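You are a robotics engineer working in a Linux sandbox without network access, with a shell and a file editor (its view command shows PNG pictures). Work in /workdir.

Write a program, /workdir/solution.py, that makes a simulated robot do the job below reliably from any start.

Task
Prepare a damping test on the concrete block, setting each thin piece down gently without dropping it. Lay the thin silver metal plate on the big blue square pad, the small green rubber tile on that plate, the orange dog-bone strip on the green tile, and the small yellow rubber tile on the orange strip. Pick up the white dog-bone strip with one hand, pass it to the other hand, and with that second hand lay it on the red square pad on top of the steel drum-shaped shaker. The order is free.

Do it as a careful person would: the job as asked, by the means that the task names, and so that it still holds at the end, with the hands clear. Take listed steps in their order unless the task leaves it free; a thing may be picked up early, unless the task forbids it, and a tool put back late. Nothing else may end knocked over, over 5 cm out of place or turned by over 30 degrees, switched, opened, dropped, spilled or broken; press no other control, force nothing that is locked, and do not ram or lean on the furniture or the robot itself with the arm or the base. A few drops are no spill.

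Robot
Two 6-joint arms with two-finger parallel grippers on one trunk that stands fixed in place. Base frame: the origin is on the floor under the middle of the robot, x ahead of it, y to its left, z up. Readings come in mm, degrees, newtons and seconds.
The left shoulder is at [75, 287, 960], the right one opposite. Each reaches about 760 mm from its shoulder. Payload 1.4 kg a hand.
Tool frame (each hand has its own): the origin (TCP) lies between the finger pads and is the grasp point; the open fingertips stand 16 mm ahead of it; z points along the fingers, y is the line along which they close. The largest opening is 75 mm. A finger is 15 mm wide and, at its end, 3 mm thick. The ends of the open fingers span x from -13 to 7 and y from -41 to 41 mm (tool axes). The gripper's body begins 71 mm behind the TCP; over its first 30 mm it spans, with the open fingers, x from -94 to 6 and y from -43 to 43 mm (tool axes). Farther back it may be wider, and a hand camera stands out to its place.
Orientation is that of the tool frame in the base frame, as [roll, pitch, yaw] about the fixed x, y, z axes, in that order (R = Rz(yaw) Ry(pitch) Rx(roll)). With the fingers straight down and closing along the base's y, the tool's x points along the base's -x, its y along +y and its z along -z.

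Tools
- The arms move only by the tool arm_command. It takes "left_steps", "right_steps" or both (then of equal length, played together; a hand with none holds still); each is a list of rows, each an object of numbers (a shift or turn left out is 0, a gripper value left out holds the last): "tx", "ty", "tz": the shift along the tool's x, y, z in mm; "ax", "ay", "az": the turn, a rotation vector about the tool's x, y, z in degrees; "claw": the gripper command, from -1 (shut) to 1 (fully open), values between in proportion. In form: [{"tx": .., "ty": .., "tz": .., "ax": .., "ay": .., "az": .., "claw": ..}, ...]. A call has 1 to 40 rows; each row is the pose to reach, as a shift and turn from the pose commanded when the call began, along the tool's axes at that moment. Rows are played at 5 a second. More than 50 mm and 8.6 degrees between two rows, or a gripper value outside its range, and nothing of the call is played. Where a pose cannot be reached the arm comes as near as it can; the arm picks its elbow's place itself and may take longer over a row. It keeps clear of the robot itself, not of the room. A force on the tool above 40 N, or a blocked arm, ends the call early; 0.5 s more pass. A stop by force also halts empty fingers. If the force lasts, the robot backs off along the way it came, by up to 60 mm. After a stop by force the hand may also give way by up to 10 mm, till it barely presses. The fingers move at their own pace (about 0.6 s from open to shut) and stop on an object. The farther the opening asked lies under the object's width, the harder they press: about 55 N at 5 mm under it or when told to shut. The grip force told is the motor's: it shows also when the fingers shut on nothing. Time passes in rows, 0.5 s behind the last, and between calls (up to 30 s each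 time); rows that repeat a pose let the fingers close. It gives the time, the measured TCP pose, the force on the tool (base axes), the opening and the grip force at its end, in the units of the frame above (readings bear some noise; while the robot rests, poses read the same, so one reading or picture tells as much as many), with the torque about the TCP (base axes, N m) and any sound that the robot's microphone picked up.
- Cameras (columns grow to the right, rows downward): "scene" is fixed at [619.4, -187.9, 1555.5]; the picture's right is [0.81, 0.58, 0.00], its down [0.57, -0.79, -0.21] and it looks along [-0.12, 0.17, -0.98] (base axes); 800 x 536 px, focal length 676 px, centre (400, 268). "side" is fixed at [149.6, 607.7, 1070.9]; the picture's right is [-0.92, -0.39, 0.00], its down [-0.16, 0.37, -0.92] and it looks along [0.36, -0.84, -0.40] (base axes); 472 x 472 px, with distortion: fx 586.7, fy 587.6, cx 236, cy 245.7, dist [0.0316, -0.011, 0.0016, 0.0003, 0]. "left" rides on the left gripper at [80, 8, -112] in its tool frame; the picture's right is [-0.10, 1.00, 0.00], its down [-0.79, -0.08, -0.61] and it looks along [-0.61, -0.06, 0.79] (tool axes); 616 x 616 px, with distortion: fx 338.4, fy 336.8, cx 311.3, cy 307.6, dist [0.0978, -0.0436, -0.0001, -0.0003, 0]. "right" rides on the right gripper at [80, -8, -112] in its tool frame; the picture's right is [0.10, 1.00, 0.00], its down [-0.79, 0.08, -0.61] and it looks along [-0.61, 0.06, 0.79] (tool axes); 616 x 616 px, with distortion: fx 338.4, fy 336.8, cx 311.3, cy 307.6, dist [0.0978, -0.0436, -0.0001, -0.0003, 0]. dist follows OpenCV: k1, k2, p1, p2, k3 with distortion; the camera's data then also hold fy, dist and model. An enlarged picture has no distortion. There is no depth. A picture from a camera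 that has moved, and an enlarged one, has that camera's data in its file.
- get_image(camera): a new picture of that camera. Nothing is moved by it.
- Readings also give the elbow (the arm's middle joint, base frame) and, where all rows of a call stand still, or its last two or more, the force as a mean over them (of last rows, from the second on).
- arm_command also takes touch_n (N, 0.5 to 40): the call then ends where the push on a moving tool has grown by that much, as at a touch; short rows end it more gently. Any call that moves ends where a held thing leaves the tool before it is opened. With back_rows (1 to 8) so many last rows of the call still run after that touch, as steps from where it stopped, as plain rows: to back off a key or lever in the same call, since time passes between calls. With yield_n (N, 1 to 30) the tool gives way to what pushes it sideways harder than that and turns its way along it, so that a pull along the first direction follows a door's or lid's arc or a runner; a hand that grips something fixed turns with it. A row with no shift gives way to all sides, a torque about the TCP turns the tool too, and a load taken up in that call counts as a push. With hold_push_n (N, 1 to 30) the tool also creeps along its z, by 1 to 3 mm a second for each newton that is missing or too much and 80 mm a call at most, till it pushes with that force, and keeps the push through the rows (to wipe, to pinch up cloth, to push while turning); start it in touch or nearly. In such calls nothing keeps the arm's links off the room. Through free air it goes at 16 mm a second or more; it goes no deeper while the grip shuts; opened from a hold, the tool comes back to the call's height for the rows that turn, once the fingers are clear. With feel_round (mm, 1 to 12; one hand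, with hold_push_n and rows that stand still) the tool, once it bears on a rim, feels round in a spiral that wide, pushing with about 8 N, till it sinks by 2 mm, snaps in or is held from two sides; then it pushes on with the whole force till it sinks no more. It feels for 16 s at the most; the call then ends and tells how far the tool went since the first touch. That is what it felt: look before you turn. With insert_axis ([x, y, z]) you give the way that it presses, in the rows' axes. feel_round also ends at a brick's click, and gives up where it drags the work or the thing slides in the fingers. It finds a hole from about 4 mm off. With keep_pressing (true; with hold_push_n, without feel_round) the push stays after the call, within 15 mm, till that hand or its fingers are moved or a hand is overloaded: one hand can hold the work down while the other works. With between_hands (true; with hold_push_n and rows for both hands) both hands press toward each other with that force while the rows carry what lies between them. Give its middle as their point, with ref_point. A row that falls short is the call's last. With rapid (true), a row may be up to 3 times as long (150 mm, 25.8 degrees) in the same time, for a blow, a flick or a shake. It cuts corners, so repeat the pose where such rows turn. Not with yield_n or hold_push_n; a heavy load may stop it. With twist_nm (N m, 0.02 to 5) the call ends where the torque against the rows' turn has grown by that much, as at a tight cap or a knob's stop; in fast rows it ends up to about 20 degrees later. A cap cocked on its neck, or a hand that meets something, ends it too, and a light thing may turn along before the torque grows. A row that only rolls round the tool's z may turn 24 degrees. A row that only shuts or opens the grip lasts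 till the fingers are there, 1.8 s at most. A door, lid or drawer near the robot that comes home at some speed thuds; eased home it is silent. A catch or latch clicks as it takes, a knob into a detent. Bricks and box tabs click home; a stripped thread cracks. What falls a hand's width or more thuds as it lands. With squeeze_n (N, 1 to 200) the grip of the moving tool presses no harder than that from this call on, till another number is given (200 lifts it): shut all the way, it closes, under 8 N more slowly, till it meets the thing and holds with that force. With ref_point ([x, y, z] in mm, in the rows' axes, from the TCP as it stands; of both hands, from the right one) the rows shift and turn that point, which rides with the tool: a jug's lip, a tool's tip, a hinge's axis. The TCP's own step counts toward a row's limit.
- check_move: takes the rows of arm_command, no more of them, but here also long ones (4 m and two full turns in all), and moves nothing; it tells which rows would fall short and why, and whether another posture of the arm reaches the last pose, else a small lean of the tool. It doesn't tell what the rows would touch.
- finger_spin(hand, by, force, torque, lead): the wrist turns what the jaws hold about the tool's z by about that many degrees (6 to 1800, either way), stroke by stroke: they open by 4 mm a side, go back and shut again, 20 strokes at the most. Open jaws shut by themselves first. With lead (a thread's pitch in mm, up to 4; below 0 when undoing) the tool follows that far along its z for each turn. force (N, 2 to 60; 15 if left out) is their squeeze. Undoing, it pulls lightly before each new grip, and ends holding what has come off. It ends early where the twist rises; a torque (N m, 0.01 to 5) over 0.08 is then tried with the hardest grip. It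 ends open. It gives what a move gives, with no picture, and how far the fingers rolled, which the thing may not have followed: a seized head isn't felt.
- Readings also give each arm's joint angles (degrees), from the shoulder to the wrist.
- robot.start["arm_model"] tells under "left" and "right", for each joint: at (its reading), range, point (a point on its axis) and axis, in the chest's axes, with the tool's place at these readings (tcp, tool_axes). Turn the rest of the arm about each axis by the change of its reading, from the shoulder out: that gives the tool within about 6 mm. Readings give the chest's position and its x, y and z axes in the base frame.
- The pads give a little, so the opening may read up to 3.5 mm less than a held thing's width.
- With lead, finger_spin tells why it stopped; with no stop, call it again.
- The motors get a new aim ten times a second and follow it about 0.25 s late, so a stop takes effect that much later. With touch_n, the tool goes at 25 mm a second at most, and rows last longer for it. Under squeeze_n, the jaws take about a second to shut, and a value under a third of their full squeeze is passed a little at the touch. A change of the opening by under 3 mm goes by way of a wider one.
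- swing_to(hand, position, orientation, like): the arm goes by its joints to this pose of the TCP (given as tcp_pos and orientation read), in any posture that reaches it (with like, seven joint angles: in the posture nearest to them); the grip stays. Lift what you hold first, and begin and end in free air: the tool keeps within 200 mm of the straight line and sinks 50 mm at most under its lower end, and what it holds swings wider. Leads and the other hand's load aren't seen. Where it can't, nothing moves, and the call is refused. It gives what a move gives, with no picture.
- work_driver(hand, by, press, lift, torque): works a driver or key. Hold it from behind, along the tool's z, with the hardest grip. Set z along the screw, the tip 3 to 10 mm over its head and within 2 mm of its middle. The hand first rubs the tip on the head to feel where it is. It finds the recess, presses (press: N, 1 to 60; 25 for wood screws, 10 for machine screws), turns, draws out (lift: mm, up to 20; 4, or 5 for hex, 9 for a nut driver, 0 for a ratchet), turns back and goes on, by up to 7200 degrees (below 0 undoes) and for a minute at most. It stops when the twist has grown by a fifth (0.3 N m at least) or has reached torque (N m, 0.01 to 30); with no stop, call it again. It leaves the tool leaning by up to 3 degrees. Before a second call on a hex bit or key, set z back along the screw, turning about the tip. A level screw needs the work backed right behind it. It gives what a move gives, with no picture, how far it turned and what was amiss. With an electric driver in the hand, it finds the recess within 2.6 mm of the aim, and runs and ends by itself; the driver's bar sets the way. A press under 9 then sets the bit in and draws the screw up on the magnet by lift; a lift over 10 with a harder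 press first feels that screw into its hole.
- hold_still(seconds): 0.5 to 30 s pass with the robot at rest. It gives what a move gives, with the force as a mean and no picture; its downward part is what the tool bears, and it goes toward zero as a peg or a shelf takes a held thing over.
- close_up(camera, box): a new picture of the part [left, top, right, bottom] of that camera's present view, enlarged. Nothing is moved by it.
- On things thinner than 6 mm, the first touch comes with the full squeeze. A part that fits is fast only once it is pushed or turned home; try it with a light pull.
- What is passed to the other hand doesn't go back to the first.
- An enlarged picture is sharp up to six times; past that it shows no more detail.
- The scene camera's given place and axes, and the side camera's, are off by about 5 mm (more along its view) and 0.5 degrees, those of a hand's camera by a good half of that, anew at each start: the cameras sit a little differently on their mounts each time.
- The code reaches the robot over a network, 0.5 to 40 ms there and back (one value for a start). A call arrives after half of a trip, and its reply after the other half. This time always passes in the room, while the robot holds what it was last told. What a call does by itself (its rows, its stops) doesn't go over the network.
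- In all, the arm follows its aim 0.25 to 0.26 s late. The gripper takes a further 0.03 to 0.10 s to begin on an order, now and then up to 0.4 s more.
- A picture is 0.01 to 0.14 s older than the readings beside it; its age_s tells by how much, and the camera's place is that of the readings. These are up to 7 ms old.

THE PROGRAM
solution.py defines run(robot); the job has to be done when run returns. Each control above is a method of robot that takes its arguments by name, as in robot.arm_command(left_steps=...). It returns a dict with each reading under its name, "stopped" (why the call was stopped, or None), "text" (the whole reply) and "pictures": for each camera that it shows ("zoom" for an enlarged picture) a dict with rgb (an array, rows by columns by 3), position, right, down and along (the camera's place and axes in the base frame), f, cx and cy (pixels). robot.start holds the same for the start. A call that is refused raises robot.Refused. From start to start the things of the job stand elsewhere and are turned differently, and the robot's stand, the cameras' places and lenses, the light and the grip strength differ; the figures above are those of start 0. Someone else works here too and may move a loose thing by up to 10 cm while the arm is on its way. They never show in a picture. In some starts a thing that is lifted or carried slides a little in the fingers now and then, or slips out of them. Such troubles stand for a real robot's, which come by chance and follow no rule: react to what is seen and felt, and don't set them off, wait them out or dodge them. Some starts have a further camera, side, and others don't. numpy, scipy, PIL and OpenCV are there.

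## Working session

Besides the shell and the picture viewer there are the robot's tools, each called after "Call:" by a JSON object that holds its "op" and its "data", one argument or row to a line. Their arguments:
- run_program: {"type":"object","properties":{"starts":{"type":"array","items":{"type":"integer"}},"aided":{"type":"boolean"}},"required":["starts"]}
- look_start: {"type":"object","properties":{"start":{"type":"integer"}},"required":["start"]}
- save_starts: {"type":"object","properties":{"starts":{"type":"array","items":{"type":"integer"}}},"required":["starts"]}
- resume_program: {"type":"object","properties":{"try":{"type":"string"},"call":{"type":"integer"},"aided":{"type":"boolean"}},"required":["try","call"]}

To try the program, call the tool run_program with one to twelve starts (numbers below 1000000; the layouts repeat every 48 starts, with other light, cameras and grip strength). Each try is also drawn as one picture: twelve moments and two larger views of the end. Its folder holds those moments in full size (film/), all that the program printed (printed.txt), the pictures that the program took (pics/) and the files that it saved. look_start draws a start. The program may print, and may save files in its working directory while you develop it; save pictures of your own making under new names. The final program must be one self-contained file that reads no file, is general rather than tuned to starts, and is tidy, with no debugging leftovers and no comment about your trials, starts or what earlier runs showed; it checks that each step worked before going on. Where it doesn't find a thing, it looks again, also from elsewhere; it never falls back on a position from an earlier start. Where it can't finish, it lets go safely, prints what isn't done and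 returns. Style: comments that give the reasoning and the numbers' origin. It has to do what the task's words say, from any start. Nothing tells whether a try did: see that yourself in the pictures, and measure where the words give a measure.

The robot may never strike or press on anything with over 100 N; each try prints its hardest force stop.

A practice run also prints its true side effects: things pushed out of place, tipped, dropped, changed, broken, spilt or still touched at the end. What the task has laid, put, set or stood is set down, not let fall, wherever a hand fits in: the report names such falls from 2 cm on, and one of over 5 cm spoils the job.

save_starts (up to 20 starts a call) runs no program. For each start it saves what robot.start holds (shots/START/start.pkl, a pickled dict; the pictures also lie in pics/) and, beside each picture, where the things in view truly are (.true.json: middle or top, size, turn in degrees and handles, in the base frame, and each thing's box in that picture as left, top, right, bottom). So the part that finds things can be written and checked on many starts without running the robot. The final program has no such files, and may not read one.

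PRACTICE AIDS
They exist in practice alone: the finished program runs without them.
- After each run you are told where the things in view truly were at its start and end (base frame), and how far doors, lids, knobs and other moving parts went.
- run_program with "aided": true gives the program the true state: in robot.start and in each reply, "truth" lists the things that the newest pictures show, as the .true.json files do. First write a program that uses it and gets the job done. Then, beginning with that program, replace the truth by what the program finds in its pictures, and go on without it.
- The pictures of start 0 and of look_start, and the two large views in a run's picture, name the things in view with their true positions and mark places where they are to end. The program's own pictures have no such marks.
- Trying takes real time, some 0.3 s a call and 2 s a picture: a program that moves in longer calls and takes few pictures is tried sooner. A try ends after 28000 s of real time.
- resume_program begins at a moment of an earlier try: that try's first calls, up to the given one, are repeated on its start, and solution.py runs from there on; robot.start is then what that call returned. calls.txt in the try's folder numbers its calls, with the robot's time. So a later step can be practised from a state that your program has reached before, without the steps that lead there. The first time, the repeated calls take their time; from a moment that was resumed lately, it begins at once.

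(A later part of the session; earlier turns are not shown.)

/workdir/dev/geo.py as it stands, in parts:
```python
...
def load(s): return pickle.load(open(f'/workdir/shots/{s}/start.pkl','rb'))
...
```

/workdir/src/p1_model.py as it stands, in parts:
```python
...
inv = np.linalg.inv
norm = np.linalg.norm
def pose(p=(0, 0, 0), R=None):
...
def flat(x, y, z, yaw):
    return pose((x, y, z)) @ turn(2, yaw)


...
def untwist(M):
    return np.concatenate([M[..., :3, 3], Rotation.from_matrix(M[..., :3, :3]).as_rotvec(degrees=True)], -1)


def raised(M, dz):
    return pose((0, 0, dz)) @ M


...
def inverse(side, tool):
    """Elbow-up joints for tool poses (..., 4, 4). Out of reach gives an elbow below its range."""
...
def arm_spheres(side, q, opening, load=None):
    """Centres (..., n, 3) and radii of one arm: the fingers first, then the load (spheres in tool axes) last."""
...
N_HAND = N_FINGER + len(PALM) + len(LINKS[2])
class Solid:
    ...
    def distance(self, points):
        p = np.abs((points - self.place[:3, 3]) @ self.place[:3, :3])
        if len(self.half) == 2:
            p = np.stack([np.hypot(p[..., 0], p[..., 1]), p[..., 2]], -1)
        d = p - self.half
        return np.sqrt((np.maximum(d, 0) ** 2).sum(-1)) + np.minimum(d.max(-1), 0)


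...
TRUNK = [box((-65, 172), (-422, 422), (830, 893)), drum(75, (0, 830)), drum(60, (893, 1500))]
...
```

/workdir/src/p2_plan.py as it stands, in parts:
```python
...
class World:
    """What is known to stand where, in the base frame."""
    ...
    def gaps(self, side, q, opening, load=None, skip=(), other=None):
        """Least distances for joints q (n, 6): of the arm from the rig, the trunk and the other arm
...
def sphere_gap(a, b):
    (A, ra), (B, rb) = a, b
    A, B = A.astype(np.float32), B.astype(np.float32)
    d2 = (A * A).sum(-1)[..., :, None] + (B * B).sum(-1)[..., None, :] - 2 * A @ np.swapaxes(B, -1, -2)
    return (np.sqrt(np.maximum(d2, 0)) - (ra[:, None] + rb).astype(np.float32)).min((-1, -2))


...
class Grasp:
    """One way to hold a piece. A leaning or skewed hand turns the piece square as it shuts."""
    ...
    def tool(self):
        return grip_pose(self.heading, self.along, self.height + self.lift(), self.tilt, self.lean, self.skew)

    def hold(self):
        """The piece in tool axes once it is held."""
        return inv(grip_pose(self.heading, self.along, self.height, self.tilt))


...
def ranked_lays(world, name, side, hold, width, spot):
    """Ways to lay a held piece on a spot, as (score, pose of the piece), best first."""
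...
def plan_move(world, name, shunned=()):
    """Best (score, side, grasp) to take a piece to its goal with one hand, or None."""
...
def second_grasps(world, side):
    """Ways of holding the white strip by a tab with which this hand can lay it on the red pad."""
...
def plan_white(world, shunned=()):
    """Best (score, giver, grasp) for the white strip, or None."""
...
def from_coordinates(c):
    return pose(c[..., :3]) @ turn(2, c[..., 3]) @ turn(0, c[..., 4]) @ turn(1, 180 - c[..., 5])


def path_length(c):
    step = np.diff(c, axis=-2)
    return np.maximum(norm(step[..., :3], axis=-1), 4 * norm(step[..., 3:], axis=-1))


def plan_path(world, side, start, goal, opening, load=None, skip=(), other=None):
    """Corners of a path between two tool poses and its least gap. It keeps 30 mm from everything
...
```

```bash
cd /workdir; for f in dev/lib.py dev/geo.py dev/tr.py dev/feas3.py dev/mont.py solution.py; do echo "#### $f"; cat $f; done; ls dev runs
```

```text
#### dev/lib.py
import glob,sys
sys.path.insert(0,'/workdir/dev')
for _f in sorted(glob.glob('/workdir/src/p[0-9]_*.py')): exec(compile(open(_f).read(),_f,'exec'))
np.set_printoptions(precision=2,suppress=True,linewidth=200)
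#### dev/geo.py
import numpy as np, cv2, pickle, json, glob
from scipy.spatial.transform import Rotation as Rot
def T(R=None,p=(0,0,0)):
    M=np.eye(4)
    if R is not None: M[:3,:3]=R
    M[:3,3]=p; return M
def Rz(a): a=np.radians(a); c,s=np.cos(a),np.sin(a); return np.array([[c,-s,0],[s,c,0],[0,0,1.]])
def app(M,P): return np.asarray(P,float)@M[:3,:3].T+M[:3,3]
class Cam:
    def __init__(s,p):
        s.rgb=p.get('rgb'); R=np.array([p['right'],p['down'],p['along']],float).T
        s.T=T(Rot.from_matrix(R).as_matrix(),p['position']); s.f=np.array([p['f'],p.get('fy',p['f'])]); s.c=np.array([p['cx'],p['cy']],float)
        s.d=np.array(p['dist'],float) if p.get('dist') is not None else np.zeros(5)
    def proj(s,P,Tc=None):
        Tc=s.T if Tc is None else Tc
        q=(np.asarray(P,float)-Tc[:3,3])@Tc[:3,:3]; x=q[...,0]/q[...,2]; y=q[...,1]/q[...,2]; r=np.minimum(x*x+y*y,2.0)
        k1,k2,p1,p2,k3=s.d; g=1+r*(k1+r*(k2+r*k3))
        return np.stack([x*g+2*p1*x*y+p2*(r+2*x*x),y*g+p1*(r+2*y*y)+2*p2*x*y],-1)*s.f+s.c-0.5
    def ray(s,uv):
        K=np.array([[s.f[0],0,s.c[0]-.5],[0,s.f[1],s.c[1]-.5],[0,0,1]])
        n=cv2.undistortPoints(np.asarray(uv,float).reshape(-1,1,2),K,s.d).reshape(-1,2)
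        return np.c_[n,np.ones(len(n))]@s.T[:3,:3].T
    def onz(s,uv,z):
        r=s.ray(uv); return s.T[:3,3]+r*((z-s.T[2,3])/r[:,2:])
def rect(cam,W,z,xr,yr,res=1.0):
    xs=np.arange(xr[1],xr[0],-res); ys=np.arange(yr[1],yr[0],-res)
    X,Y=np.meshgrid(xs,ys,indexing='ij'); uv=cam.proj(app(W,np.stack([X,Y,np.full_like(X,z)],-1))).astype(np.float32)
    return cv2.remap(cam.rgb,uv[...,0],uv[...,1],cv2.INTER_CUBIC)
def load(s): return pickle.load(open(f'/workdir/shots/{s}/start.pkl','rb'))
def truth(s):
    th={}
    for f in sorted(glob.glob(f'/workdir/shots/{s}/pics/*.true.json')):
        for t in json.load(open(f))['things']:
            if 'size' in t: th[(t['name'],tuple(t['centre']))]=t
    return list(th.values())
def Wof(s):
    red=[t for t in truth(s) if t['name']=='impact pad' and t['centre'][2]>800][0]
    return T(Rz(red['yaw']+90),red['centre'][:2]+[0])
def loadpic(f):
    p=json.load(open(f.replace('.png','.json'))); p['rgb']=cv2.imread(f)[...,::-1].copy(); return p
from scipy.optimize import least_squares
SG=np.array([[i,j,k] for i in(-1,1) for j in(-1,1) for k in(-1,1)])
def pert(Tc,x): return T(Rot.from_rotvec(x[3:]).as_matrix()@Tc[:3,:3],Tc[:3,3]+x[:3])
def fixcam(c,things,sp=8,sr=0.05):
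    H,W=c.rgb.shape[:2]
    th=[t for t in things if 'size' in t and 'box' in t and t['box'][0]>1 and t['box'][1]>1 and t['box'][2]<W-2 and t['box'][3]<H-2]
    P=[app(T(Rz(t['yaw']),t['centre']),SG*np.array(t['size'])/2) for t in th]
    def res(x):
        o=[]
        for t,p in zip(th,P):
            uv=c.proj(p,pert(c.T,x))+0.5; o+=list(np.r_[uv.min(0),uv.max(0)]-t['box'])
        return np.r_[np.array(o)/0.5,x[:3]/sp,x[3:]/sr]
    r=least_squares(res,np.zeros(6),x_scale=[1,1,1,.001,.001,.001],loss='soft_l1'); c.T=pert(c.T,r.x); return r.x,r.fun[:-6]*0.5
def truecam(s,name):
    c=Cam(load(s)['pictures'][name]); x,r=fixcam(c,json.load(open(f'/workdir/shots/{s}/pics/000_{name}.true.json'))['things'],8 if name in('scene','side') else 15,0.012 if name in('scene','side') else 0.07); return c,x,r
def grid(im,xr,yr,res,step=50):
    im=im.copy()
    for x in range((xr[0]//step+1)*step,xr[1],step):
        r=int((xr[1]-x)/res); im[r,::6]=(0,255,255); cv2.putText(im,str(x),(0,r),0,0.4,(255,0,0))
    for y in range((yr[0]//step+1)*step,yr[1],step):
        r=int((yr[1]-y)/res); im[::6,r]=(0,255,255); cv2.putText(im,str(y),(r,10),0,0.4,(255,0,0))
    return im
def med(ims):
    A=np.sort(np.array(ims),0); n=(A.sum(-1,dtype=np.uint16)>0).sum(0); k=len(A)-1-n//2
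    return np.take_along_axis(A,np.repeat(k[None,...,None],3,-1),0)[0]
#### dev/tr.py
import sys; sys.path.insert(0,'/workdir/src')
from p1_model import *
import geo
def named(things,B):
    """truth -> name: pose of bottom centre"""
    o={}; strips=[]
    for t in things:
        if 'size' not in t: continue
        M=flat(t['centre'][0],t['centre'][1],t['centre'][2]-t['size'][2]/2,t['yaw'])
        if t['name']=='shim': o['plate']=M
        elif t['name']=='impact pad': o['red' if t['centre'][2]>800 else 'blue']=M
        elif t['name']=='rubber sample': o['yellow' if t['centre'][2]>575 else 'green']=M
        elif t['name']=='tensile coupon': strips.append(M)
    return o,strips
def layout(s):
    B=geo.Wof(s)@flat(3,-4,0,1.9); o,st=named(geo.truth(s),B)
    c=geo.truecam(s,'scene')[0]; sc=[]
    for M in st:
        uv=c.proj(apply(M,[[x,0,6] for x in(-50,-45,45,50)])).round().astype(int); px=c.rgb[uv[:,1].clip(0,535),uv[:,0].clip(0,799)].astype(float); sc.append(px[:,2].max())
    o['white'],o['orange']=st if sc[0]>sc[1] else st[::-1]
    return B,o
if __name__=='__main__':
    import pickle; pickle.dump([layout(s) for s in range(48)],open('layouts.pkl','wb'))
#### dev/feas3.py
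from lib import *
import pickle,time,sys
LAY=pickle.load(open('layouts.pkl','rb'))
def ds(p): return 'NONE'+' '*26 if not p else f'{p[0]:4.1f} {p[1][0]} t{p[2].tilt:3.0f} a{p[2].along:3.0f} l{p[2].lean:3.0f} k{p[2].skew:3.0f} w{p[2].width:2.0f}'
for s in (range(48) if len(sys.argv)<2 else map(int,sys.argv[1:])):
    t0=time.time(); w=World(*LAY[s]); p=plan_white(w); line=f'{s:2d} W '+ds(p)
    if p:
        h=plan_handover(w,p[1],p[2].hold(),p[2].width,second_grasps(w,OTHER[p[1]])); line+=f' @{h[1][:3,3].astype(int)} y{yaw_of(h[1]):4.0f} t{h[2].tilt:2.0f} a{h[2].along}'
    w=w.changed(white=None); t1=time.time()
    for n in('plate','green','orange','yellow'):
        p=plan_move(w,n); line+=' | '+ds(p)
        M=ranked_lays(w,n,p[1],p[2].hold(),p[2].width,w.top(GOAL[n]))[0][1] if p else w.top(GOAL[n])
        w=w.changed(**{n:M})
    print(line,'%.0f %.0f'%(t1-t0,time.time()-t1),flush=True)
#### dev/mont.py
import sys
from PIL import Image, ImageDraw
def mont(files,out,cols=3,h=None):
    ims=[Image.open(f).convert('RGB') for f in files]
    if h: ims=[i.resize((int(i.width*h/i.height),h),Image.LANCZOS) for i in ims]
    W=max(i.width for i in ims);H=max(i.height for i in ims)
    cols=min(cols,len(ims))
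    M=Image.new('RGB',(W*cols,H*((len(ims)+cols-1)//cols)))
    for k,(i,f) in enumerate(zip(ims,files)):
        ImageDraw.Draw(i).text((4,4),f.split('/')[-1],fill=(255,0,0)); M.paste(i,((k%cols)*W,(k//cols)*H))
    M.save(out)
if __name__=='__main__':
    mont(sys.argv[3:],'/tmp/m.png',int(sys.argv[1]),int(sys.argv[2]))
#### solution.py
import cv2
import numpy as np
from scipy.spatial.transform import Rotation

# ----------------------------------------------------------------------------
# Poses (4 x 4 matrices, mm; angles in degrees unless named otherwise)
# ----------------------------------------------------------------------------
inv = np.linalg.inv
norm = np.linalg.norm


def pose(p=(0, 0, 0), R=None):
    p = np.asarray(p, float)
    lead = p.shape[:-1] if R is None else np.broadcast_shapes(p.shape[:-1], np.shape(R)[:-2])
    M = np.zeros(lead + (4, 4))
    M[..., :3, :3] = np.eye(3) if R is None else R
    M[..., :3, 3] = p
    M[..., 3, 3] = 1
    return M


def turn(axis, angle):
    """Rotation about the x (0), y (1) or z (2) axis; the angle may be an array."""
    a = np.radians(angle)
    i, j = (axis + 1) % 3, (axis + 2) % 3
    M = np.zeros(np.shape(a) + (4, 4))
    M[..., axis, axis] = M[..., 3, 3] = 1
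    M[..., i, i] = M[..., j, j] = np.cos(a)
    M[..., j, i] = np.sin(a)
    M[..., i, j] = -np.sin(a)
    return M


def flat(x, y, z, yaw):
    return pose((x, y, z)) @ turn(2, yaw)


def yaw_of(M):
    return np.degrees(np.arctan2(M[..., 1, 0], M[..., 0, 0]))


def wrap(a, period=360):
    return (a + period / 2) % period - period / 2


def apply(M, points):
    return np.asarray(points, float) @ np.swapaxes(M[..., :3, :3], -1, -2) + \
        (M[..., None, :3, 3] if M.ndim > 2 else M[:3, 3])


def twist(v):
    """Pose from a shift (mm) and a rotation vector (degrees)."""
    v = np.asarray(v, float)
    return pose(v[..., :3], Rotation.from_rotvec(v[..., 3:], degrees=True).as_matrix())


def untwist(M):
    return np.concatenate([M[..., :3, 3], Rotation.from_matrix(M[..., :3, :3]).as_rotvec(degrees=True)], -1)


def raised(M, dz):
    return pose((0, 0, dz)) @ M


# ----------------------------------------------------------------------------
# The arms. Lengths are those of robot.start["arm_model"], turned to the zero
# posture. Joints here: azimuth, shoulder, elbow, wrist pitch, wrist yaw, roll.
# ----------------------------------------------------------------------------
YAW_AXIS = {"left": (60, 300, 960), "right": (60, -300, 960)}
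UPPER, FORE, WRIST, HAND = 264.0, (245.0, 60.0), 74.0, (166.3, 44.0)
# The elbow is straight at 13.8 degrees, so its range is cut off before that.
Q_MIN = np.array([-140, -88, 18, -88, -88, -118.0])
Q_MAX = np.array([140, 118, 175, 88, 88, 118.0])
FLANGE_TO_TCP = pose((HAND[0], 0, -HAND[1])) @ turn(1, 90)


def frames(side, q):
    """Shoulder, elbow, wrist pitch, wrist yaw and tool frames for joints q (..., 6)."""
    q = np.asarray(q, float)
    shoulder = pose(YAW_AXIS[side]) @ turn(2, q[..., 0]) @ pose((20, 0, 0)) @ turn(1, q[..., 1])
    elbow = shoulder @ pose((0, 0, UPPER)) @ turn(1, q[..., 2] - 90)
    pitch = elbow @ pose((FORE[0], 0, FORE[1])) @ turn(1, q[..., 3])
    yaw = pitch @ pose((WRIST, 0, 0)) @ turn(2, q[..., 4])
    return shoulder, elbow, pitch, yaw, yaw @ turn(0, q[..., 5]) @ FLANGE_TO_TCP


def forward(side, q):
    return frames(side, q)[-1]


def inverse(side, tool):
    """Elbow-up joints for tool poses (..., 4, 4). Out of reach gives an elbow below its range."""
    F = tool @ inv(FLANGE_TO_TCP)
    p = F[..., :3, 3] - YAW_AXIS[side]
    azimuth = np.degrees(np.arctan2(p[..., 1], p[..., 0]))
    R = turn(2, -azimuth) @ F
    pitch = np.arctan2(-R[..., 2, 0], R[..., 0, 0])
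    pitch = np.where(pitch < -np.pi / 2, pitch + 2 * np.pi, pitch)
    yaw = np.degrees(np.arcsin(np.clip(R[..., 1, 0], -1, 1)))
    roll = np.degrees(np.arctan2(-R[..., 1, 2], R[..., 1, 1]))
    roll = turn(2, -yaw) @ turn(1, -np.degrees(pitch)) @ R
    roll = np.degrees(np.arctan2(roll[..., 2, 1], roll[..., 1, 1]))
    r = np.hypot(p[..., 0], p[..., 1]) - 20 - WRIST * np.cos(pitch)
    z = p[..., 2] + WRIST * np.sin(pitch)
    fore, crank = np.hypot(*FORE), np.degrees(np.arctan2(FORE[1], FORE[0]))
    bend = np.arccos(np.clip((r * r + z * z - UPPER ** 2 - fore ** 2) / (2 * UPPER * fore), -1, 1))
    shoulder = np.degrees(np.arctan2(r, z) - np.arctan2(fore * np.sin(bend), UPPER + fore * np.cos(bend)))
    elbow = np.degrees(bend) + crank
    return np.stack([azimuth, shoulder, elbow, np.degrees(pitch) - shoulder - elbow + 90, yaw, roll], -1)


def joint_room(q):
    """Degrees left to the nearest joint limit."""
    return np.minimum(q - Q_MIN, Q_MAX - q).min(-1)


def beads(a, b, radius, n):
    return np.c_[np.linspace(a, b, n), np.full(n, radius)]


# The robot as spheres (x, y, z, radius), measured in side views of the arm.
# A finger is a wedge: its outline in the tool's x and z, 3 mm thick at the tip
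# and 24 mm at the root.
FINGER_OUTLINE = np.array([(7, 16), (-4, 16), (-15, 4), (-30, -13), (-52, -31), (-94, -52), (-94, -71), (7, -71)], float)
TIP = np.array([7.0, 0.0, 16.0])  # the fingers' lowest corner whenever the hand leans forward
FINGER_POINTS = np.array([(6, 15), (-3, 15), (5, 7), (-10, 7), (4, -2), (-18, -2), (3, -13), (-12, -13), (-27, -14),
                          (1, -27), (-20, -25), (-38, -26), (-1, -42), (-27, -42), (-50, -37), (-63, -44), (-75, -50),
                          (-86, -58), (-3, -60), (-30, -60), (-60, -60)], float)
PALM = np.vstack([beads((x, -36, -82), (x, 36, -82), 11, 6) for x in (-84, -64, -44, -24, -4)] +
                 [beads((-44, 0, -110), (-44, 0, -170), 30, 4), beads((-15, 0, -121), (65, 0, -121), 9, 7),
                  [(86, 0, -120, 21), (-80, 0, -110, 18)]])
LINKS = (beads((0, 0, 0), (0, 0, UPPER), 42, 6),
         np.vstack([beads((30, 0, 45), (FORE[0], 0, FORE[1]), 38, 7)]),
         np.vstack([[(0, 0, 0, 44), (30, 0, 35, 36)], beads((WRIST, 0, 40), (WRIST, 0, 60), 35, 2)]))


def finger_spheres(opening):
    half = (3 + (16 - FINGER_POINTS[:, 1]) * 21 / 73) / 2
    return np.vstack([np.c_[FINGER_POINTS[:, 0], s * (opening / 2 + half), FINGER_POINTS[:, 1], half] for s in (-1, 1)])


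def arm_spheres(side, q, opening, load=None):
    """Centres (..., n, 3) and radii of one arm: the fingers first, then the load (spheres in tool axes) last."""
    F = frames(side, q)
    parts = [(F[4], finger_spheres(opening)), (F[4], PALM), (F[2], LINKS[2]), (F[1], LINKS[1]), (F[0], LINKS[0])]
    if load is not None:
        parts.append((F[4], load))
    return np.concatenate([apply(M, s[:, :3]) for M, s in parts], -2), np.concatenate([s[:, 3] for _, s in parts])


N_FINGER = 2 * len(FINGER_POINTS)
N_HAND = N_FINGER + len(PALM) + len(LINKS[2])


class Solid:
    """An upright box (three half sizes) or cylinder (radius, half height)."""

    def __init__(self, place, half):
        self.place, self.half = place, np.array(half, float)

    def moved(self, M):
        return Solid(M @ self.place, self.half)

    def distance(self, points):
        p = np.abs((points - self.place[:3, 3]) @ self.place[:3, :3])
        if len(self.half) == 2:
            p = np.stack([np.hypot(p[..., 0], p[..., 1]), p[..., 2]], -1)
        d = p - self.half
        return np.sqrt((np.maximum(d, 0) ** 2).sum(-1)) + np.minimum(d.max(-1), 0)


def box(x, y, z, yaw=0.0):
    ranges = np.array([x, y, z], float)
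    return Solid(turn(2, yaw) @ pose(ranges.mean(1)), (ranges[:, 1] - ranges[:, 0]) / 2)


def drum(radius, z):
    return Solid(pose((0, 0, np.mean(z))), (radius, (z[1] - z[0]) / 2))


TRUNK = [box((-65, 172), (-422, 422), (830, 893)), drum(75, (0, 830)), drum(60, (893, 1500))]

# ----------------------------------------------------------------------------
# The fixed rig in the bench frame: origin on the floor under the shaker's
# axis, x along its side plates away from the controls, y to the left. Sizes
# were measured in top views of the rig. Where the rig stands is found anew.
# ----------------------------------------------------------------------------
BLOCK_TOP, BOARD_TOP, TABLE_TOP = 550.0, 572.0, 886.0
BLOCK = box((-253, 283), (-546, 292), (0, BLOCK_TOP), -1.9)
BOARD = box((-135, 135), (-172.5, 172.5), (BLOCK_TOP, BOARD_TOP))
SHAKER = [box((-108, 108), (118, 131), (BOARD_TOP, 875)), box((-108, 108), (-131, -118), (BOARD_TOP, 875)),
          box((-108, 108), (-131, 131), (BOARD_TOP, 586)), drum(107, (600, 864)), drum(36, (864, TABLE_TOP)),
          box((-13, 13), (-143, 143), (741, 767))]
BLOWER = box((170, 285), (10, 170), (BLOCK_TOP, 650), -1.9)
NEIGHBOURS = [BLOWER,
              box((-235, -5), (-535, -275), (BLOCK_TOP, 730), -1.9),   # sweep controller
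              box((125, 185), (-440, -255), (BLOCK_TOP, 730), -1.9),   # sensor posts
              box((15, 290), (185, 1200), (945, 1010), -1.9),          # wing of the model aircraft
              box((-290, 300), (730, 1400), (0, 660), -1.9)]           # the second block and what stands on it
np.set_printoptions(precision=2,suppress=True,linewidth=200)
def rd(r,h): return pose(r[h+'_tcp_pos'],Rotation.from_euler('xyz',r[h+'_orientation'],degrees=True).as_matrix())
def G(p,head,tilt): return flat(*p,head)@turn(1,180-tilt)
class A:
    def __init__(s,robot,h): s.r=robot;s.h=h;s.q=inverse(h,rd(robot.start,h))
    def go(s,q,n=1,hold=0,tag='',**k):
        rows=[dict(zip('tx ty tz ax ay az'.split(),map(float,untwist(inv(forward(s.h,s.q))@forward(s.h,s.q+(q-s.q)*min(1,i/n)))))) for i in range(1,n+1+hold)]
        r=s.r.arm_command(**{s.h+'_steps':rows},**k); d=q-s.q; s.q=q.copy(); s.show(r,tag,d); return r
    def show(s,r,tag,d=0):
        s.m=inverse(s.h,rd(r,s.h)); print(tag,'t',r['time'],'err',s.m-s.q,'xyz',rd(r,s.h)[:3,3]-forward(s.h,s.q)[:3,3],'F',r.get(s.h+'_mean force',r[s.h+'_ft_force']),r['stopped'])
def run(robot):
    L=A(robot,'left'); q0=inverse('left',G([440,170,680],-20,20))
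    L.go(inverse('left',G([400,200,900],-20,20)),8); L.go(q0,10,tag='arr')
    for i in range(3): L.show(robot.hold_still(seconds=2),'hold')
    q=q0.copy()
    for d in [.2]*8+[-.2]*12:
        q=q+d; L.go(q,tag='%+.1f'%d)
    for i in range(2): L.show(robot.hold_still(seconds=4),'hold')
    for d,n in ((2,1),(-2,1),(2,4),(-2,4),(2,12),(-2,12),(1,5),(-1,5),(4,2),(-4,2)):
        q=q+d; L.go(q,n,tag='%+.1f/%d'%(d,n))
        L.show(robot.hold_still(seconds=1),'   hold')
dev:
feas.py
feas2.py
feas3.py
geo.py
layouts.pkl
lib.py
mini.py
mont.py
summ.py
tr.py

runs:
004_start0
005_start0
006_start0
```

```bash
cd /workdir; python3 dev/mont.py 2 600 start0/pics/000_scene.png start0/pics/000_side.png start0/pics/000_left.png start0/pics/000_right.png; cat runs/006_start0/printed.txt | head -60; ls runs/005_start0/pics runs/004_start0/pics
```

```text
 t 2.4 err [-0.27 -0.57 -0.2   0.25  0.27 -0.54] xyz [ 0.2 -1.4  4.1] F [-2.1, 0.4, 1.6] None
arr t 4.9 err [ 0.46 -0.43  0.04  0.6  -0.42  0.62] xyz [0.1 2.6 2.3] F [-4.2, 1.0, 2.7] None
hold t 7.4 err [ 0.45 -0.42  0.03  0.6  -0.42  0.61] xyz [0.1 2.5 2.3] F [-2.27, 1.41, 2.04] None
hold t 9.9 err [ 0.44 -0.41 -0.01  0.63 -0.41  0.6 ] xyz [0.2 2.4 2.3] F [-2.06, 1.3, 2.1] None
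hold t 12.4 err [ 0.43 -0.39 -0.04  0.65 -0.41  0.59] xyz [0.3 2.3 2.3] F [-2.13, 1.0, 2.05] None
+0.2 t 13.1 err [ 0.39 -0.56 -0.29  0.36 -0.56  0.26] xyz [3.73 0.09 4.39] F [1.4, -0.2, 1.2] None
+0.2 t 13.9 err [ 0.27 -0.6  -0.23  0.03 -0.48  0.14] xyz [ 4.59 -0.9   4.64] F [-0.5, 0.0, 1.1] None
+0.2 t 14.6 err [ 0.12 -0.59 -0.35  0.44 -0.37 -0.01] xyz [ 3.58 -1.48  4.65] F [-3.3, 0.4, 2.8] None
+0.2 t 15.4 err [-0.27 -0.69 -0.05 -0.08 -0.27 -0.19] xyz [ 3.11 -3.94  4.62] F [-3.2, 0.6, 3.5] None
+0.2 t 16.1 err [-0.09 -0.78 -0.08 -0.17 -0.44 -0.12] xyz [ 4.36 -3.49  5.26] F [-0.9, -2.0, 3.3] None
+0.2 t 16.9 err [-0.14 -0.6  -0.24  0.11 -0.59 -0.07] xyz [ 3.43 -3.92  4.35] F [0.2, -0.9, 1.7] None
+0.2 t 17.6 err [-0.25 -0.64 -0.16 -0.15 -0.17 -0.28] xyz [ 4.24 -3.83  4.51] F [-4.0, -0.1, 4.5] None
+0.2 t 18.3 err [-0.11 -0.35 -0.31  0.41 -0.31 -0.14] xyz [ 1.97 -2.43  2.83] F [-2.5, -0.8, 1.4] None
-0.2 t 19.1 err [-0.   -0.21 -0.01  0.26 -0.12  0.07] xyz [-0.06 -0.33  1.21] F [-2.2, 0.4, 1.6] None
-0.2 t 19.8 err [ 0.13 -0.06  0.12  0.29 -0.05  0.3 ] xyz [-1.47  1.48 -0.05] F [-3.2, 1.0, 0.6] None
-0.2 t 20.5 err [0.19 0.13 0.24 0.19 0.08 0.36] xyz [-2.64  2.71 -1.54] F [-0.6, 0.3, -0.4] None
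-0.2 t 21.2 err [0.26 0.34 0.38 0.04 0.13 0.33] xyz [-3.99  3.76 -3.28] F [3.5, -0.8, -2.8] None
-0.2 t 21.9 err [ 0.31  0.49  0.65 -0.47  0.21  0.48] xyz [-4.42  4.72 -4.75] F [1.3, -0.1, -1.8] None
-0.2 t 22.7 err [ 0.18  0.58  0.62 -0.53  0.42  0.26] xyz [-4.51  4.3  -5.26] F [3.5, -1.0, -4.3] None
-0.2 t 23.5 err [ 0.26  0.6   0.76 -0.17  0.12  0.15] xyz [-7.17  4.79 -6.11] F [2.2, 1.0, -2.7] None
-0.2 t 24.2 err [ 0.24  0.72  0.82 -0.05  0.21  0.05] xyz [-8.6  5.4 -7.2] F [0.0, 1.9, -2.0] None
-0.2 t 25.0 err [ 0.15  0.87  0.62 -0.08  0.13  0.16] xyz [-7.8   4.32 -7.62] F [0.3, 0.4, -2.4] None
-0.2 t 25.7 err [0.19 0.92 0.12 0.26 0.24 0.01] xyz [-5.47  4.06 -6.79] F [3.2, -1.1, -4.0] None
-0.2 t 26.4 err [ 0.04  0.92  0.23 -0.05  0.42 -0.02] xyz [-5.21  3.41 -6.99] F [3.9, -0.3, -3.8] None
-0.2 t 27.1 err [-0.02  0.95  0.54 -0.4   0.61 -0.07] xyz [-6.22  3.87 -8.02] F [4.6, 0.0, -5.3] None
hold t 31.6 err [ 0.01  0.96  0.44 -0.4   0.56  0.05] xyz [-5.42  3.77 -7.72] F [2.3, -0.56, -2.7] None
hold t 36.2 err [-0.01  0.91  0.52 -0.53  0.57  0.03] xyz [-5.32  3.57 -7.52] F [2.21, -0.45, -2.58] None
+2.0/1 t 36.9 err [-0.17 -0.49 -0.02 -0.92 -0.27 -0.21] xyz [ 5.63 -4.02  3.65] F [-0.1, -1.3, 2.3] None
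   hold t 38.4 err [-0.18 -0.52  0.03 -0.95 -0.27 -0.22] xyz [ 5.43 -4.02  3.65] F [0.08, -0.74, 2.42] None
-2.0/1 t 39.3 err [ 0.03  1.31  0.7  -0.01  0.5  -0.02] xyz [-10.52   5.47 -11.22] F [-0.7, -0.1, -0.7] None
   hold t 40.8 err [-0.09  1.13  0.8  -0.13  0.44 -0.13] xyz [-10.32   4.27 -10.22] F [0.57, 0.38, -2.56] None
+2.0/4 t 42.2 err [-0.08 -0.75  0.25 -0.42 -0.61 -0.02] xyz [ 2.73 -3.32  4.25] F [2.1, -0.2, 0.9] None
   hold t 43.7 err [-0.08 -0.74  0.31 -0.49 -0.61 -0.01] xyz [ 2.53 -3.22  4.05] F [0.5, -0.55, 0.95] None
-2.0/4 t 45.1 err [0.21 0.93 0.23 0.35 0.32 0.43] xyz [-6.32  5.17 -7.42] F [3.1, -0.2, -4.0] None
   hold t 46.6 err [0.22 0.92 0.24 0.15 0.32 0.44] xyz [-5.52  4.97 -7.22] F [1.17, 0.34, -3.1] None
+2.0/12 t 49.6 err [-0.1  -0.62  0.24 -0.46 -0.4  -0.03] xyz [ 2.43 -2.72  3.45] F [2.6, -0.6, -1.8] None
   hold t 51.1 err [-0.09 -0.62  0.33 -0.54 -0.38 -0.12] xyz [ 2.13 -2.52  3.25] F [0.6, -0.69, 0.93] None
-2.0/12 t 54.0 err [0.2  0.84 0.46 0.2  0.47 0.04] xyz [-7.02  5.47 -7.42] F [-0.2, 0.7, -2.4] None
   hold t 55.5 err [0.19 0.81 0.43 0.26 0.47 0.04] xyz [-6.92  5.37 -7.22] F [-0.23, 0.64, -2.17] None
+1.0/5 t 57.0 err [-0.24 -0.14  0.2  -0.65 -0.25 -0.33] xyz [ 0.93 -3.11  0.79] F [2.6, -1.6, -1.4] None
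   hold t 58.6 err [-0.23 -0.14  0.23 -0.69 -0.22 -0.42] xyz [ 0.83 -3.01  0.69] F [1.06, -1.03, -0.01] None
-1.0/5 t 60.1 err [ 0.2   0.71  0.56 -0.17  0.43  0.14] xyz [-5.72  4.97 -6.62] F [3.2, -0.6, -3.7] None
   hold t 61.6 err [ 0.2   0.73  0.56 -0.19  0.43  0.14] xyz [-5.72  4.97 -6.72] F [1.13, 0.2, -2.07] None
+4.0/2 t 62.5 err [-0.34 -0.79  0.14 -0.24 -0.46 -0.44] xyz [ 2.96 -4.75  4.11] F [2.4, -0.9, -0.2] None
   hold t 64.0 err [-0.24 -0.79  0.29 -0.29 -0.46 -0.44] xyz [ 2.16 -3.85  3.81] F [0.65, -0.7, 0.58] None
-4.0/2 t 65.0 err [-0.21  0.19  1.11  0.    0.51 -0.05] xyz [-9.02  3.17 -5.02] F [4.2, -2.0, -4.0] None
   hold t 66.5 err [-0.29  0.2   1.11 -0.21  0.53 -0.13] xyz [-8.42  2.37 -4.92] F [1.95, -0.21, -2.19] None
runs/004_start0/pics:
000_left.json
000_left.png
000_right.json
000_right.png
000_scene.json
000_scene.png
000_side.json
000_side.png
001_zoom.json
001_zoom.png
002_zoom.json
002_zoom.png
003_left.json
003_left.png
009_left.json
009_left.png
010_side.json
010_side.png

runs/005_start0/pics:
000_left.json
000_left.png
000_right.json
000_right.png
000_scene.json
000_scene.png
000_side.json
000_side.png
002_side.json
002_side.png
003_left.json
003_left.png
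006_side.json
006_side.png
008_side.json
008_side.png
010_side.json
010_side.png
011_scene.json
011_scene.png
```

View /tmp/m.png

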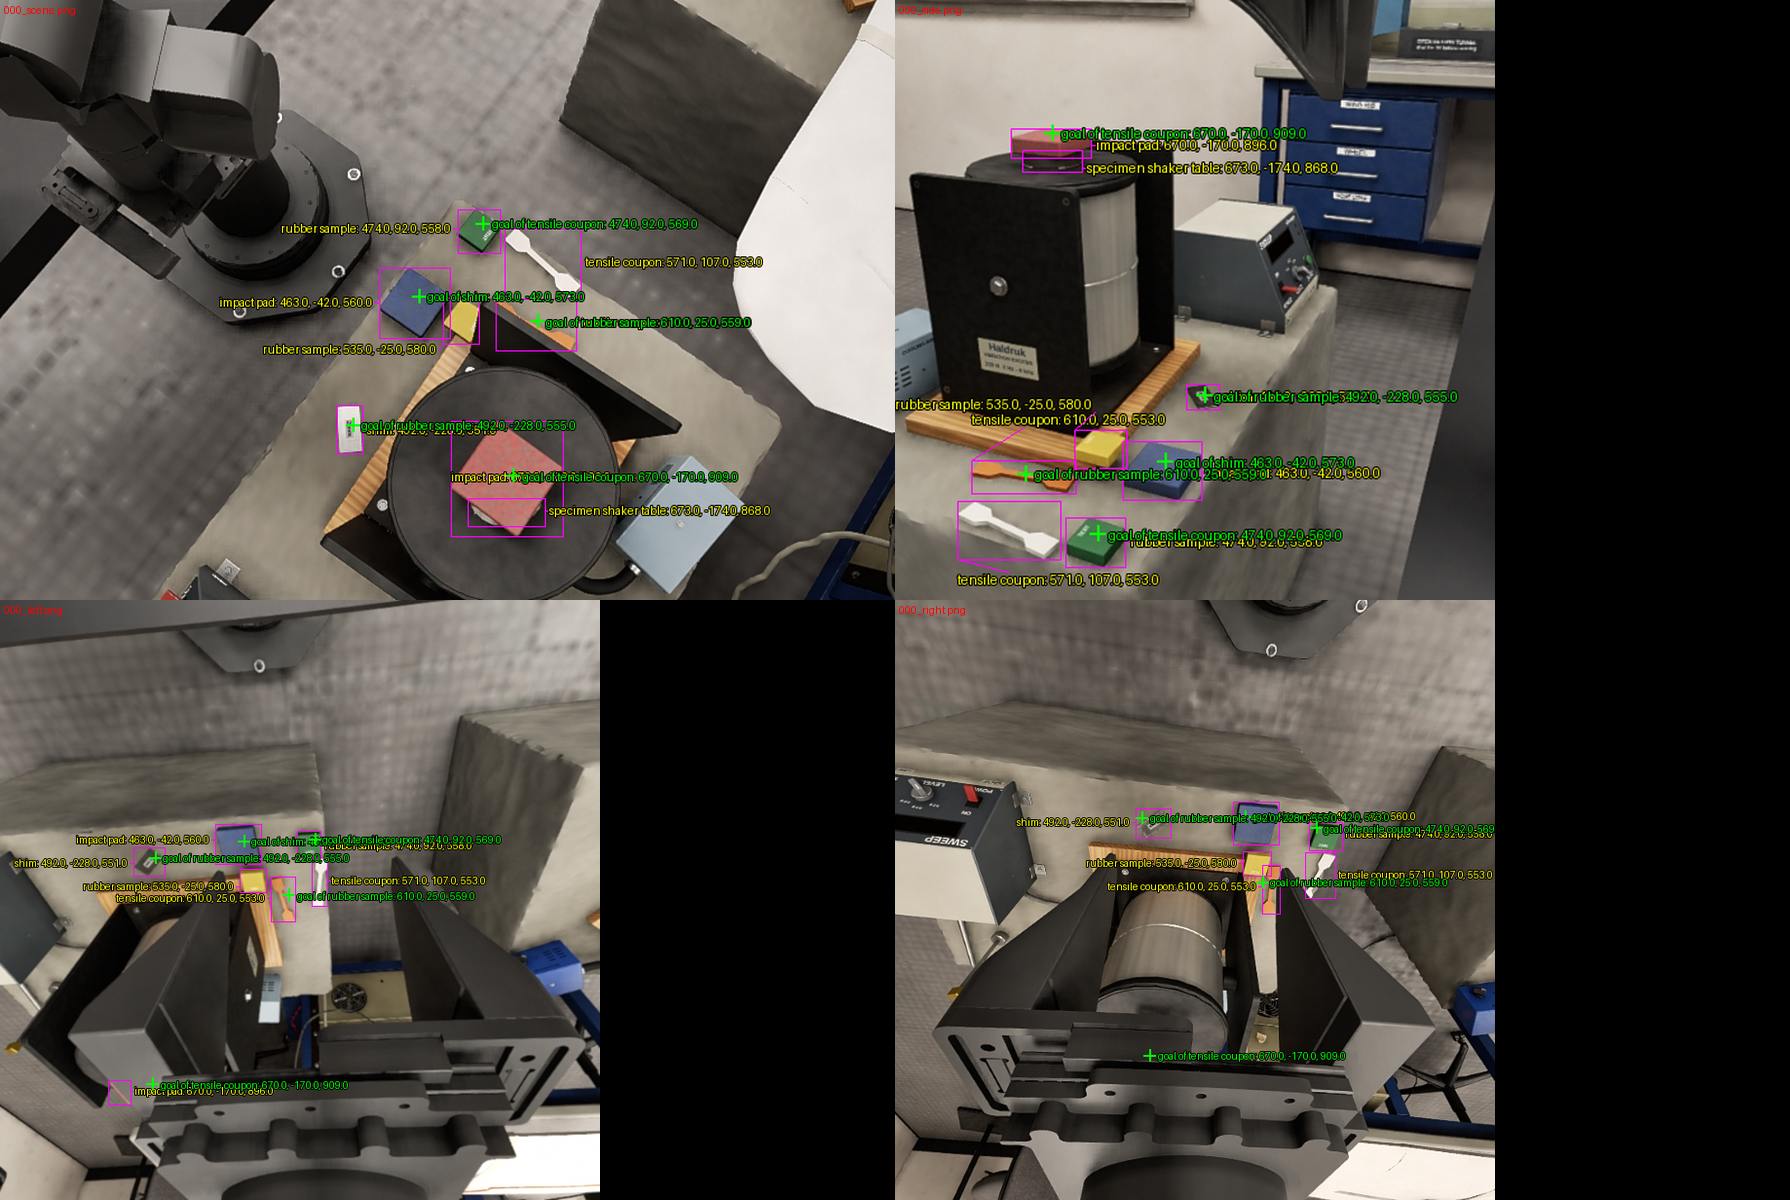

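```bash
cd /workdir; python3 - <<'E'
import re
s=open('src/p1_model.py').read()
s=s.replace("    roll = np.degrees(np.arctan2(-R[..., 1, 2], R[..., 1, 1]))\n","")
open('src/p1_model.py','w').write(s)
E
mkdir -p exp
cat > src/p5_arm.py <<'E'


# ----------------------------------------------------------------------------
# Moving an arm
# ----------------------------------------------------------------------------
ROW_KEYS = ("tx", "ty", "tz", "ax", "ay", "az")
# How far each joint stays behind its aim through friction, degrees; refined while the arm moves.
LAG = np.array([0.25, 0.75, 0.35, 0.45, 0.45, 0.3])


class Arm:
    def __init__(self, robot, side):
        self.robot, self.side = robot, side
        self.read(robot.start)
        self.command = self.reading.copy()
        self.lag = np.array([-LAG, LAG])
        self.claw = 1.0

    def read(self, reply):
        side = self.side
        R = Rotation.from_euler("xyz", reply[side + "_orientation"], degrees=True).as_matrix()
        self.reading = pose(reply[side + "_tcp_pos"], R)
        self.q = inverse(side, self.reading)
        self.opening = reply[side + "_grip_width"]
        self.squeeze = reply[side + "_grasp_force"]
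        self.force = np.array(reply[side + "_ft_force"])

    def play(self, poses, claw=None, **options):
        """Sends commanded poses as rows. Returns why the robot stopped, or None."""
        self.claw = self.claw if claw is None else claw
        for first in range(0, len(poses), 40):
            part = np.array(poses[first:first + 40])
            rows = [dict(zip(ROW_KEYS, map(float, v)), claw=float(self.claw)) for v in untwist(inv(self.command) @ part)]
            reply = self.robot.arm_command(**{self.side + "_steps": rows}, **options)
            self.reply = reply
            self.read(reply)
            self.command = self.reading.copy() if reply["stopped"] else part[-1]
            if reply["stopped"]:
                return reply["stopped"]
        return None

    def follow(self, corners, pace=35.0, claw=None):
        way = np.r_[0, np.cumsum(path_length(corners))]
        n = int(np.ceil(1.25 * way[-1] / pace)) + 1
        t = np.arange(1, n + 1) / n
        s = way[-1] * (t - np.sin(2 * np.pi * t) / (2 * np.pi) * 0.25)
        c = np.stack([np.interp(s, way, corners[:, k]) for k in range(6)], 1)
        return self.play(from_coordinates(c), claw)
E
cat > exp/collect.py <<'E'
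import pickle,time
np.set_printoptions(precision=2,suppress=True,linewidth=200)
def named(things):
    o={}; strips=[]
    for t in things:
        if 'size' not in t: continue
        M=flat(t['centre'][0],t['centre'][1],t['centre'][2]-t['size'][2]/2,t['yaw'])
        if t['name']=='shim': o['plate']=M
        elif t['name']=='impact pad': o['red' if t['centre'][2]>800 else 'blue']=M
        elif t['name']=='rubber sample': o['yellow' if t['centre'][2]>575 else 'green']=M
    return o
def proj(p,P):
    R=np.array([p['right'],p['down'],p['along']]).T; q=(np.asarray(P)-p['position'])@R
    return q[...,:2]/q[...,2:]*p['f']+(p['cx'],p['cy'])
def run(robot):
    tr=named(robot.start['truth'])
    k=int(np.argmin([sum(norm(tr[n][:3,3]-L[1][n][:3,3]) for n in tr) for L in LAY])); print('layout',k)
    w=World(*LAY[k]); arms={s:Arm(robot,s) for s in OTHER}; log=[]
    def snap(cam,tag,box=None):
        r=robot.get_image(camera=cam) if box is None else robot.close_up(camera=cam,box=[int(b) for b in box])
        p=dict(r['pictures'][cam if box is None else 'zoom']); p['rgb']=cv2.imencode('.png',p['rgb'])[1]
        log.append(dict(cam=cam,tag=tag,pic=p,zoom=box is not None,truth=r.get('truth'),arms={s:dict(reading=a.reading,command=a.command,opening=a.opening) for s,a in arms.items()}))
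        return p
    def go(a,goal,claw=None,op=75):
        o=arms[OTHER[a.side]]; t=time.process_time()
        c,least=plan_path(w,a.side,a.command,goal,op,other=arm_spheres(o.side,o.q,75))
        st=a.follow(c,claw=claw); print(' go',a.side,'least %.0f'%least,'len %.0f'%path_length(c).sum(),'cpu %.1f'%(time.process_time()-t),st,a.q-inverse(a.side,goal),flush=True)
    sp=robot.start['pictures']['scene']
    uv=proj(sp,[w.pieces[n][:3,3] for n in w.pieces if n!='red']); lo=uv.min(0)-50; hi=uv.max(0)+50
    snap('scene','all',np.r_[lo.clip(0),np.minimum(hi,sp['rgb'].shape[1::-1])])
    for s,a in arms.items(): snap(s,'tips',[180,170,440,430])
    home={s:a.command.copy() for s,a in arms.items()}
    pw=plan_white(w); jobs=[('white',pw[1],pw[2])]+[(n,)+plan_move(w,n)[1:] for n in('plate','green','orange','yellow')]
    jobs.sort(key=lambda j:j[1]); last=None
    for n,s,g in jobs:
        a=arms[s]; T=w.pieces[n]@g.tool(); print(n,s,vars(g))
        if last and last!=s: go(arms[last],home[last])
        last=s
        go(a,raised(T,110),claw=g.opening/37.5-1); snap(s,n+'110')
        go(a,raised(T,45)); p=snap(s,n+'45'); snap(s,n+'45',[168,60,448,340])
        go(a,raised(T,100))
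    a=arms[last]
    if last!='right': go(a,home[last])
    a=arms['right']; sg=max(second_grasps(w,'right')); g=Grasp('white',0,sg[1],sg[2]); M=ranked_lays(w,'white','right',g.hold(),24,w.top('red'))[0][1]
    go(a,raised(M@g.tool(),45)); snap('right','red45'); snap('right','red45',[168,60,448,340])
    pickle.dump(dict(layout=k,log=log,start={c:{x:v for x,v in p.items() if x!='rgb'} for c,p in robot.start['pictures'].items()}),open('log.pkl','wb'))
E
cat > dev/mk.py <<'E'
import sys,glob,pickle,numpy as np
parts=[open(f).read() for f in sorted(glob.glob('/workdir/src/p[0-9]_*.py'))]
s=''.join(parts)
for f in sys.argv[1:]:
    t=open(f).read()
    if 'LAY' in t:
        L=pickle.load(open('/workdir/dev/layouts.pkl','rb'))
        s+='\nLAY=[(np.array(b),{n:np.array(m) for n,m in p.items()}) for b,p in '+repr([(b.round(5).tolist(),{n:m.round(5).tolist() for n,m in p.items()}) for b,p in L])+']\n'
    s+='\n'+t
open('/workdir/solution.py','w').write(s)
E
python3 dev/mk.py exp/collect.py
cat > /tmp/t.py <<'E'
import sys; sys.path.insert(0,'/workdir/dev')
from lib import *
import pickle,time,geo
LAY=pickle.load(open('/workdir/dev/layouts.pkl','rb'))
for k in (0,3,7):
    w=World(*LAY[k]); st=geo.load(k)
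    class R: start=st
    arms={s:Arm(R,s) for s in OTHER}
    for n in('plate','green','yellow'):
        _,s,g=plan_move(w,n); a=arms[s];o=arms[OTHER[s]]; t=time.time()
        c,least=plan_path(w,s,a.command,raised(w.pieces[n]@g.tool(),55),75,other=arm_spheres(o.side,o.q,75))
        print(k,n,s,least,path_length(c),time.time()-t); print(c)
E
python3 /tmp/t.py
```

```text
0 plate right 6.68704269232137 [149.49 149.49 149.49] 0.0435643196105957
[[ 303.   -141.6  1022.7     0.2    -0.1     0.5 ]
 [ 364.63 -168.82  889.25  -16.2    -0.07   10.33]
 [ 426.26 -196.05  755.8   -32.6    -0.03   20.17]
 [ 487.89 -223.27  622.36  -49.      0.     30.  ]]
0 green right 6.68704269232137 [183.18  85.26 224.11] 0.6629693508148193
[[ 303.   -141.6  1022.7     0.2    -0.1     0.5 ]
 [ 385.24  -75.62  872.9     9.7    -3.85   13.36]
 [ 411.1   -28.88  806.45   -1.02   -1.72   28.58]
 [ 466.46   92.13  626.12   -1.      0.     35.  ]]
0 yellow left 7.536001607643129 [156.94 156.94 156.94] 0.04034304618835449
[[ 258.4    90.6  1022.7    -0.2     0.1     0.4 ]
 [ 344.61   52.07  897.35   -0.13    0.07   16.93]
 [ 430.82   13.53  772.     -0.07    0.03   33.47]
 [ 517.03  -25.    646.65    0.      0.     50.  ]]
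3 plate right 1.8001040048280395 [142.65 142.65 142.65] 0.03910541534423828
[[ 286.1  -169.3  1021.8     0.2     0.3    -0.3 ]
 [ 336.42 -178.71  888.65   20.8     0.2     9.8 ]
 [ 386.74 -188.12  755.5    41.4     0.1    19.9 ]
 [ 437.06 -197.53  622.36   62.      0.     30.  ]]
3 green right 10.191159525244757 [155.48 155.48 155.48] 0.04379534721374512
[[ 286.1  -169.3  1021.8     0.2     0.3    -0.3 ]
 [ 334.1  -102.18  890.02  -12.53    0.2     8.13]
 [ 382.1   -35.07  758.24  -25.27    0.1    16.57]
 [ 430.1    32.05  626.46  -38.      0.     25.  ]]
3 yellow left 5.317997214113404 [147.08 147.08 147.08] 0.04102516174316406
[[ 260.5    78.1  1022.7    -0.2    -0.4    -0.2 ]
 [ 329.34   43.73  897.35   -0.13   -0.27   16.53]
 [ 398.19    9.37  772.     -0.07   -0.13   33.27]
 [ 467.03  -25.    646.65    0.      0.     50.  ]]
7 plate right 5.424268976187591 [139.75 139.75 139.75] 0.038159847259521484
[[ 292.6  -155.4  1022.1     0.1    -0.1    -0.9 ]
 [ 328.63 -174.27  888.4    33.07   -0.07   -0.6 ]
 [ 364.66 -193.15  754.7    66.03   -0.03   -0.3 ]
 [ 400.69 -212.02  621.     99.      0.      0.  ]]
7 green right 5.424268976187591 [151.99 151.99 151.99] 0.028996944427490234
[[ 292.6  -155.4  1022.1     0.1    -0.1    -0.9 ]
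 [ 329.98  -89.87  890.16   18.4    -0.07    4.4 ]
 [ 367.36  -24.34  758.21   36.7    -0.03    9.7 ]
 [ 404.73   41.19  626.27   55.      0.     15.  ]]
7 yellow left 7.000489262195401 [147.7 147.7 147.7] 0.039697885513305664
[[ 259.     84.   1022.4    -0.2    -0.4    -0.1 ]
 [ 328.34   47.67  897.15   -0.13   -0.27   16.6 ]
 [ 397.69   11.33  771.9    -0.07   -0.13   33.3 ]
 [ 467.03  -25.    646.65    0.      0.     50.  ]]
```

```bash
cd /workdir; cat > /tmp/t.py <<'E'
import sys; sys.path.insert(0,'/workdir/dev')
from lib import *
import pickle,time,geo
LAY=pickle.load(open('/workdir/dev/layouts.pkl','rb'))
for k in (0,3,7,11,20):
    w=World(*LAY[k]); st=geo.load(k)
    class R: start=st
    arms={s:Arm(R,s) for s in OTHER}
    for s,a in arms.items():
        o=arms[OTHER[s]]
        C,r=arm_spheres(s,a.q,75)
        print(k,s,a.q,w.gaps(s,a.q[None],75),sphere_gap((C,r),arm_spheres(o.side,o.q,75)),[(round((t.distance(C)-r).min()),int((t.distance(C)-r).argmin())) for t in TRUNK],N_HAND)
E
python3 /tmp/t.py
```

```text
0 left [-41.02  11.16  82.49  86.12   0.34 -40.82] (array([99.]), array([99.]), array([99.]), array([99.])) 100.722 [(25, 96), (215, 96), (113, 83)] 89
0 right [29.09 12.74 80.54 86.33 -0.33 28.88] (array([99.]), array([99.]), array([99.]), array([99.])) 100.722 [(25, 96), (218, 96), (177, 83)] 89
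3 left [-42.03  13.54  79.67  86.67  -0.43 -41.83] (array([99.]), array([99.]), array([99.]), array([99.])) 116.39877 [(25, 96), (215, 96), (111, 83)] 89
3 right [25.63  6.88 87.81 85.45  0.4  25.43] (array([99.]), array([99.]), array([99.]), array([99.])) 116.39877 [(25, 96), (219, 96), (182, 83)] 89
7 left [-41.47  12.29  81.28  86.25  -0.37 -41.27] (array([99.]), array([99.]), array([99.]), array([99.])) 108.236496 [(25, 96), (215, 96), (112, 83)] 89
7 right [27.44 10.24 83.96 86.64  0.32 27.34] (array([99.]), array([99.]), array([99.]), array([99.])) 108.236496 [(25, 96), (219, 96), (179, 83)] 89
11 left [-40.54  10.2   83.71  85.77  -0.38 -40.34] (array([99.]), array([99.]), array([99.]), array([99.])) 146.68756 [(25, 96), (215, 96), (114, 83)] 89
11 right [23.99  4.09 90.74 85.02  0.59 24.09] (array([99.]), array([99.]), array([99.]), array([99.])) 146.68756 [(25, 96), (220, 96), (185, 83)] 89
20 left [-24.51   4.96  89.85  84.99  -0.45 -24.51] (array([84.61]), array([99.]), array([99.]), array([99.])) 430.89362 [(25, 96), (220, 96), (184, 83)] 89
20 right [-28.94   5.78  89.47  84.46  -0.75 -28.74] (array([99.]), array([99.]), array([99.]), array([99.])) 430.89362 [(25, 96), (235, 96), (217, 96)] 89
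```

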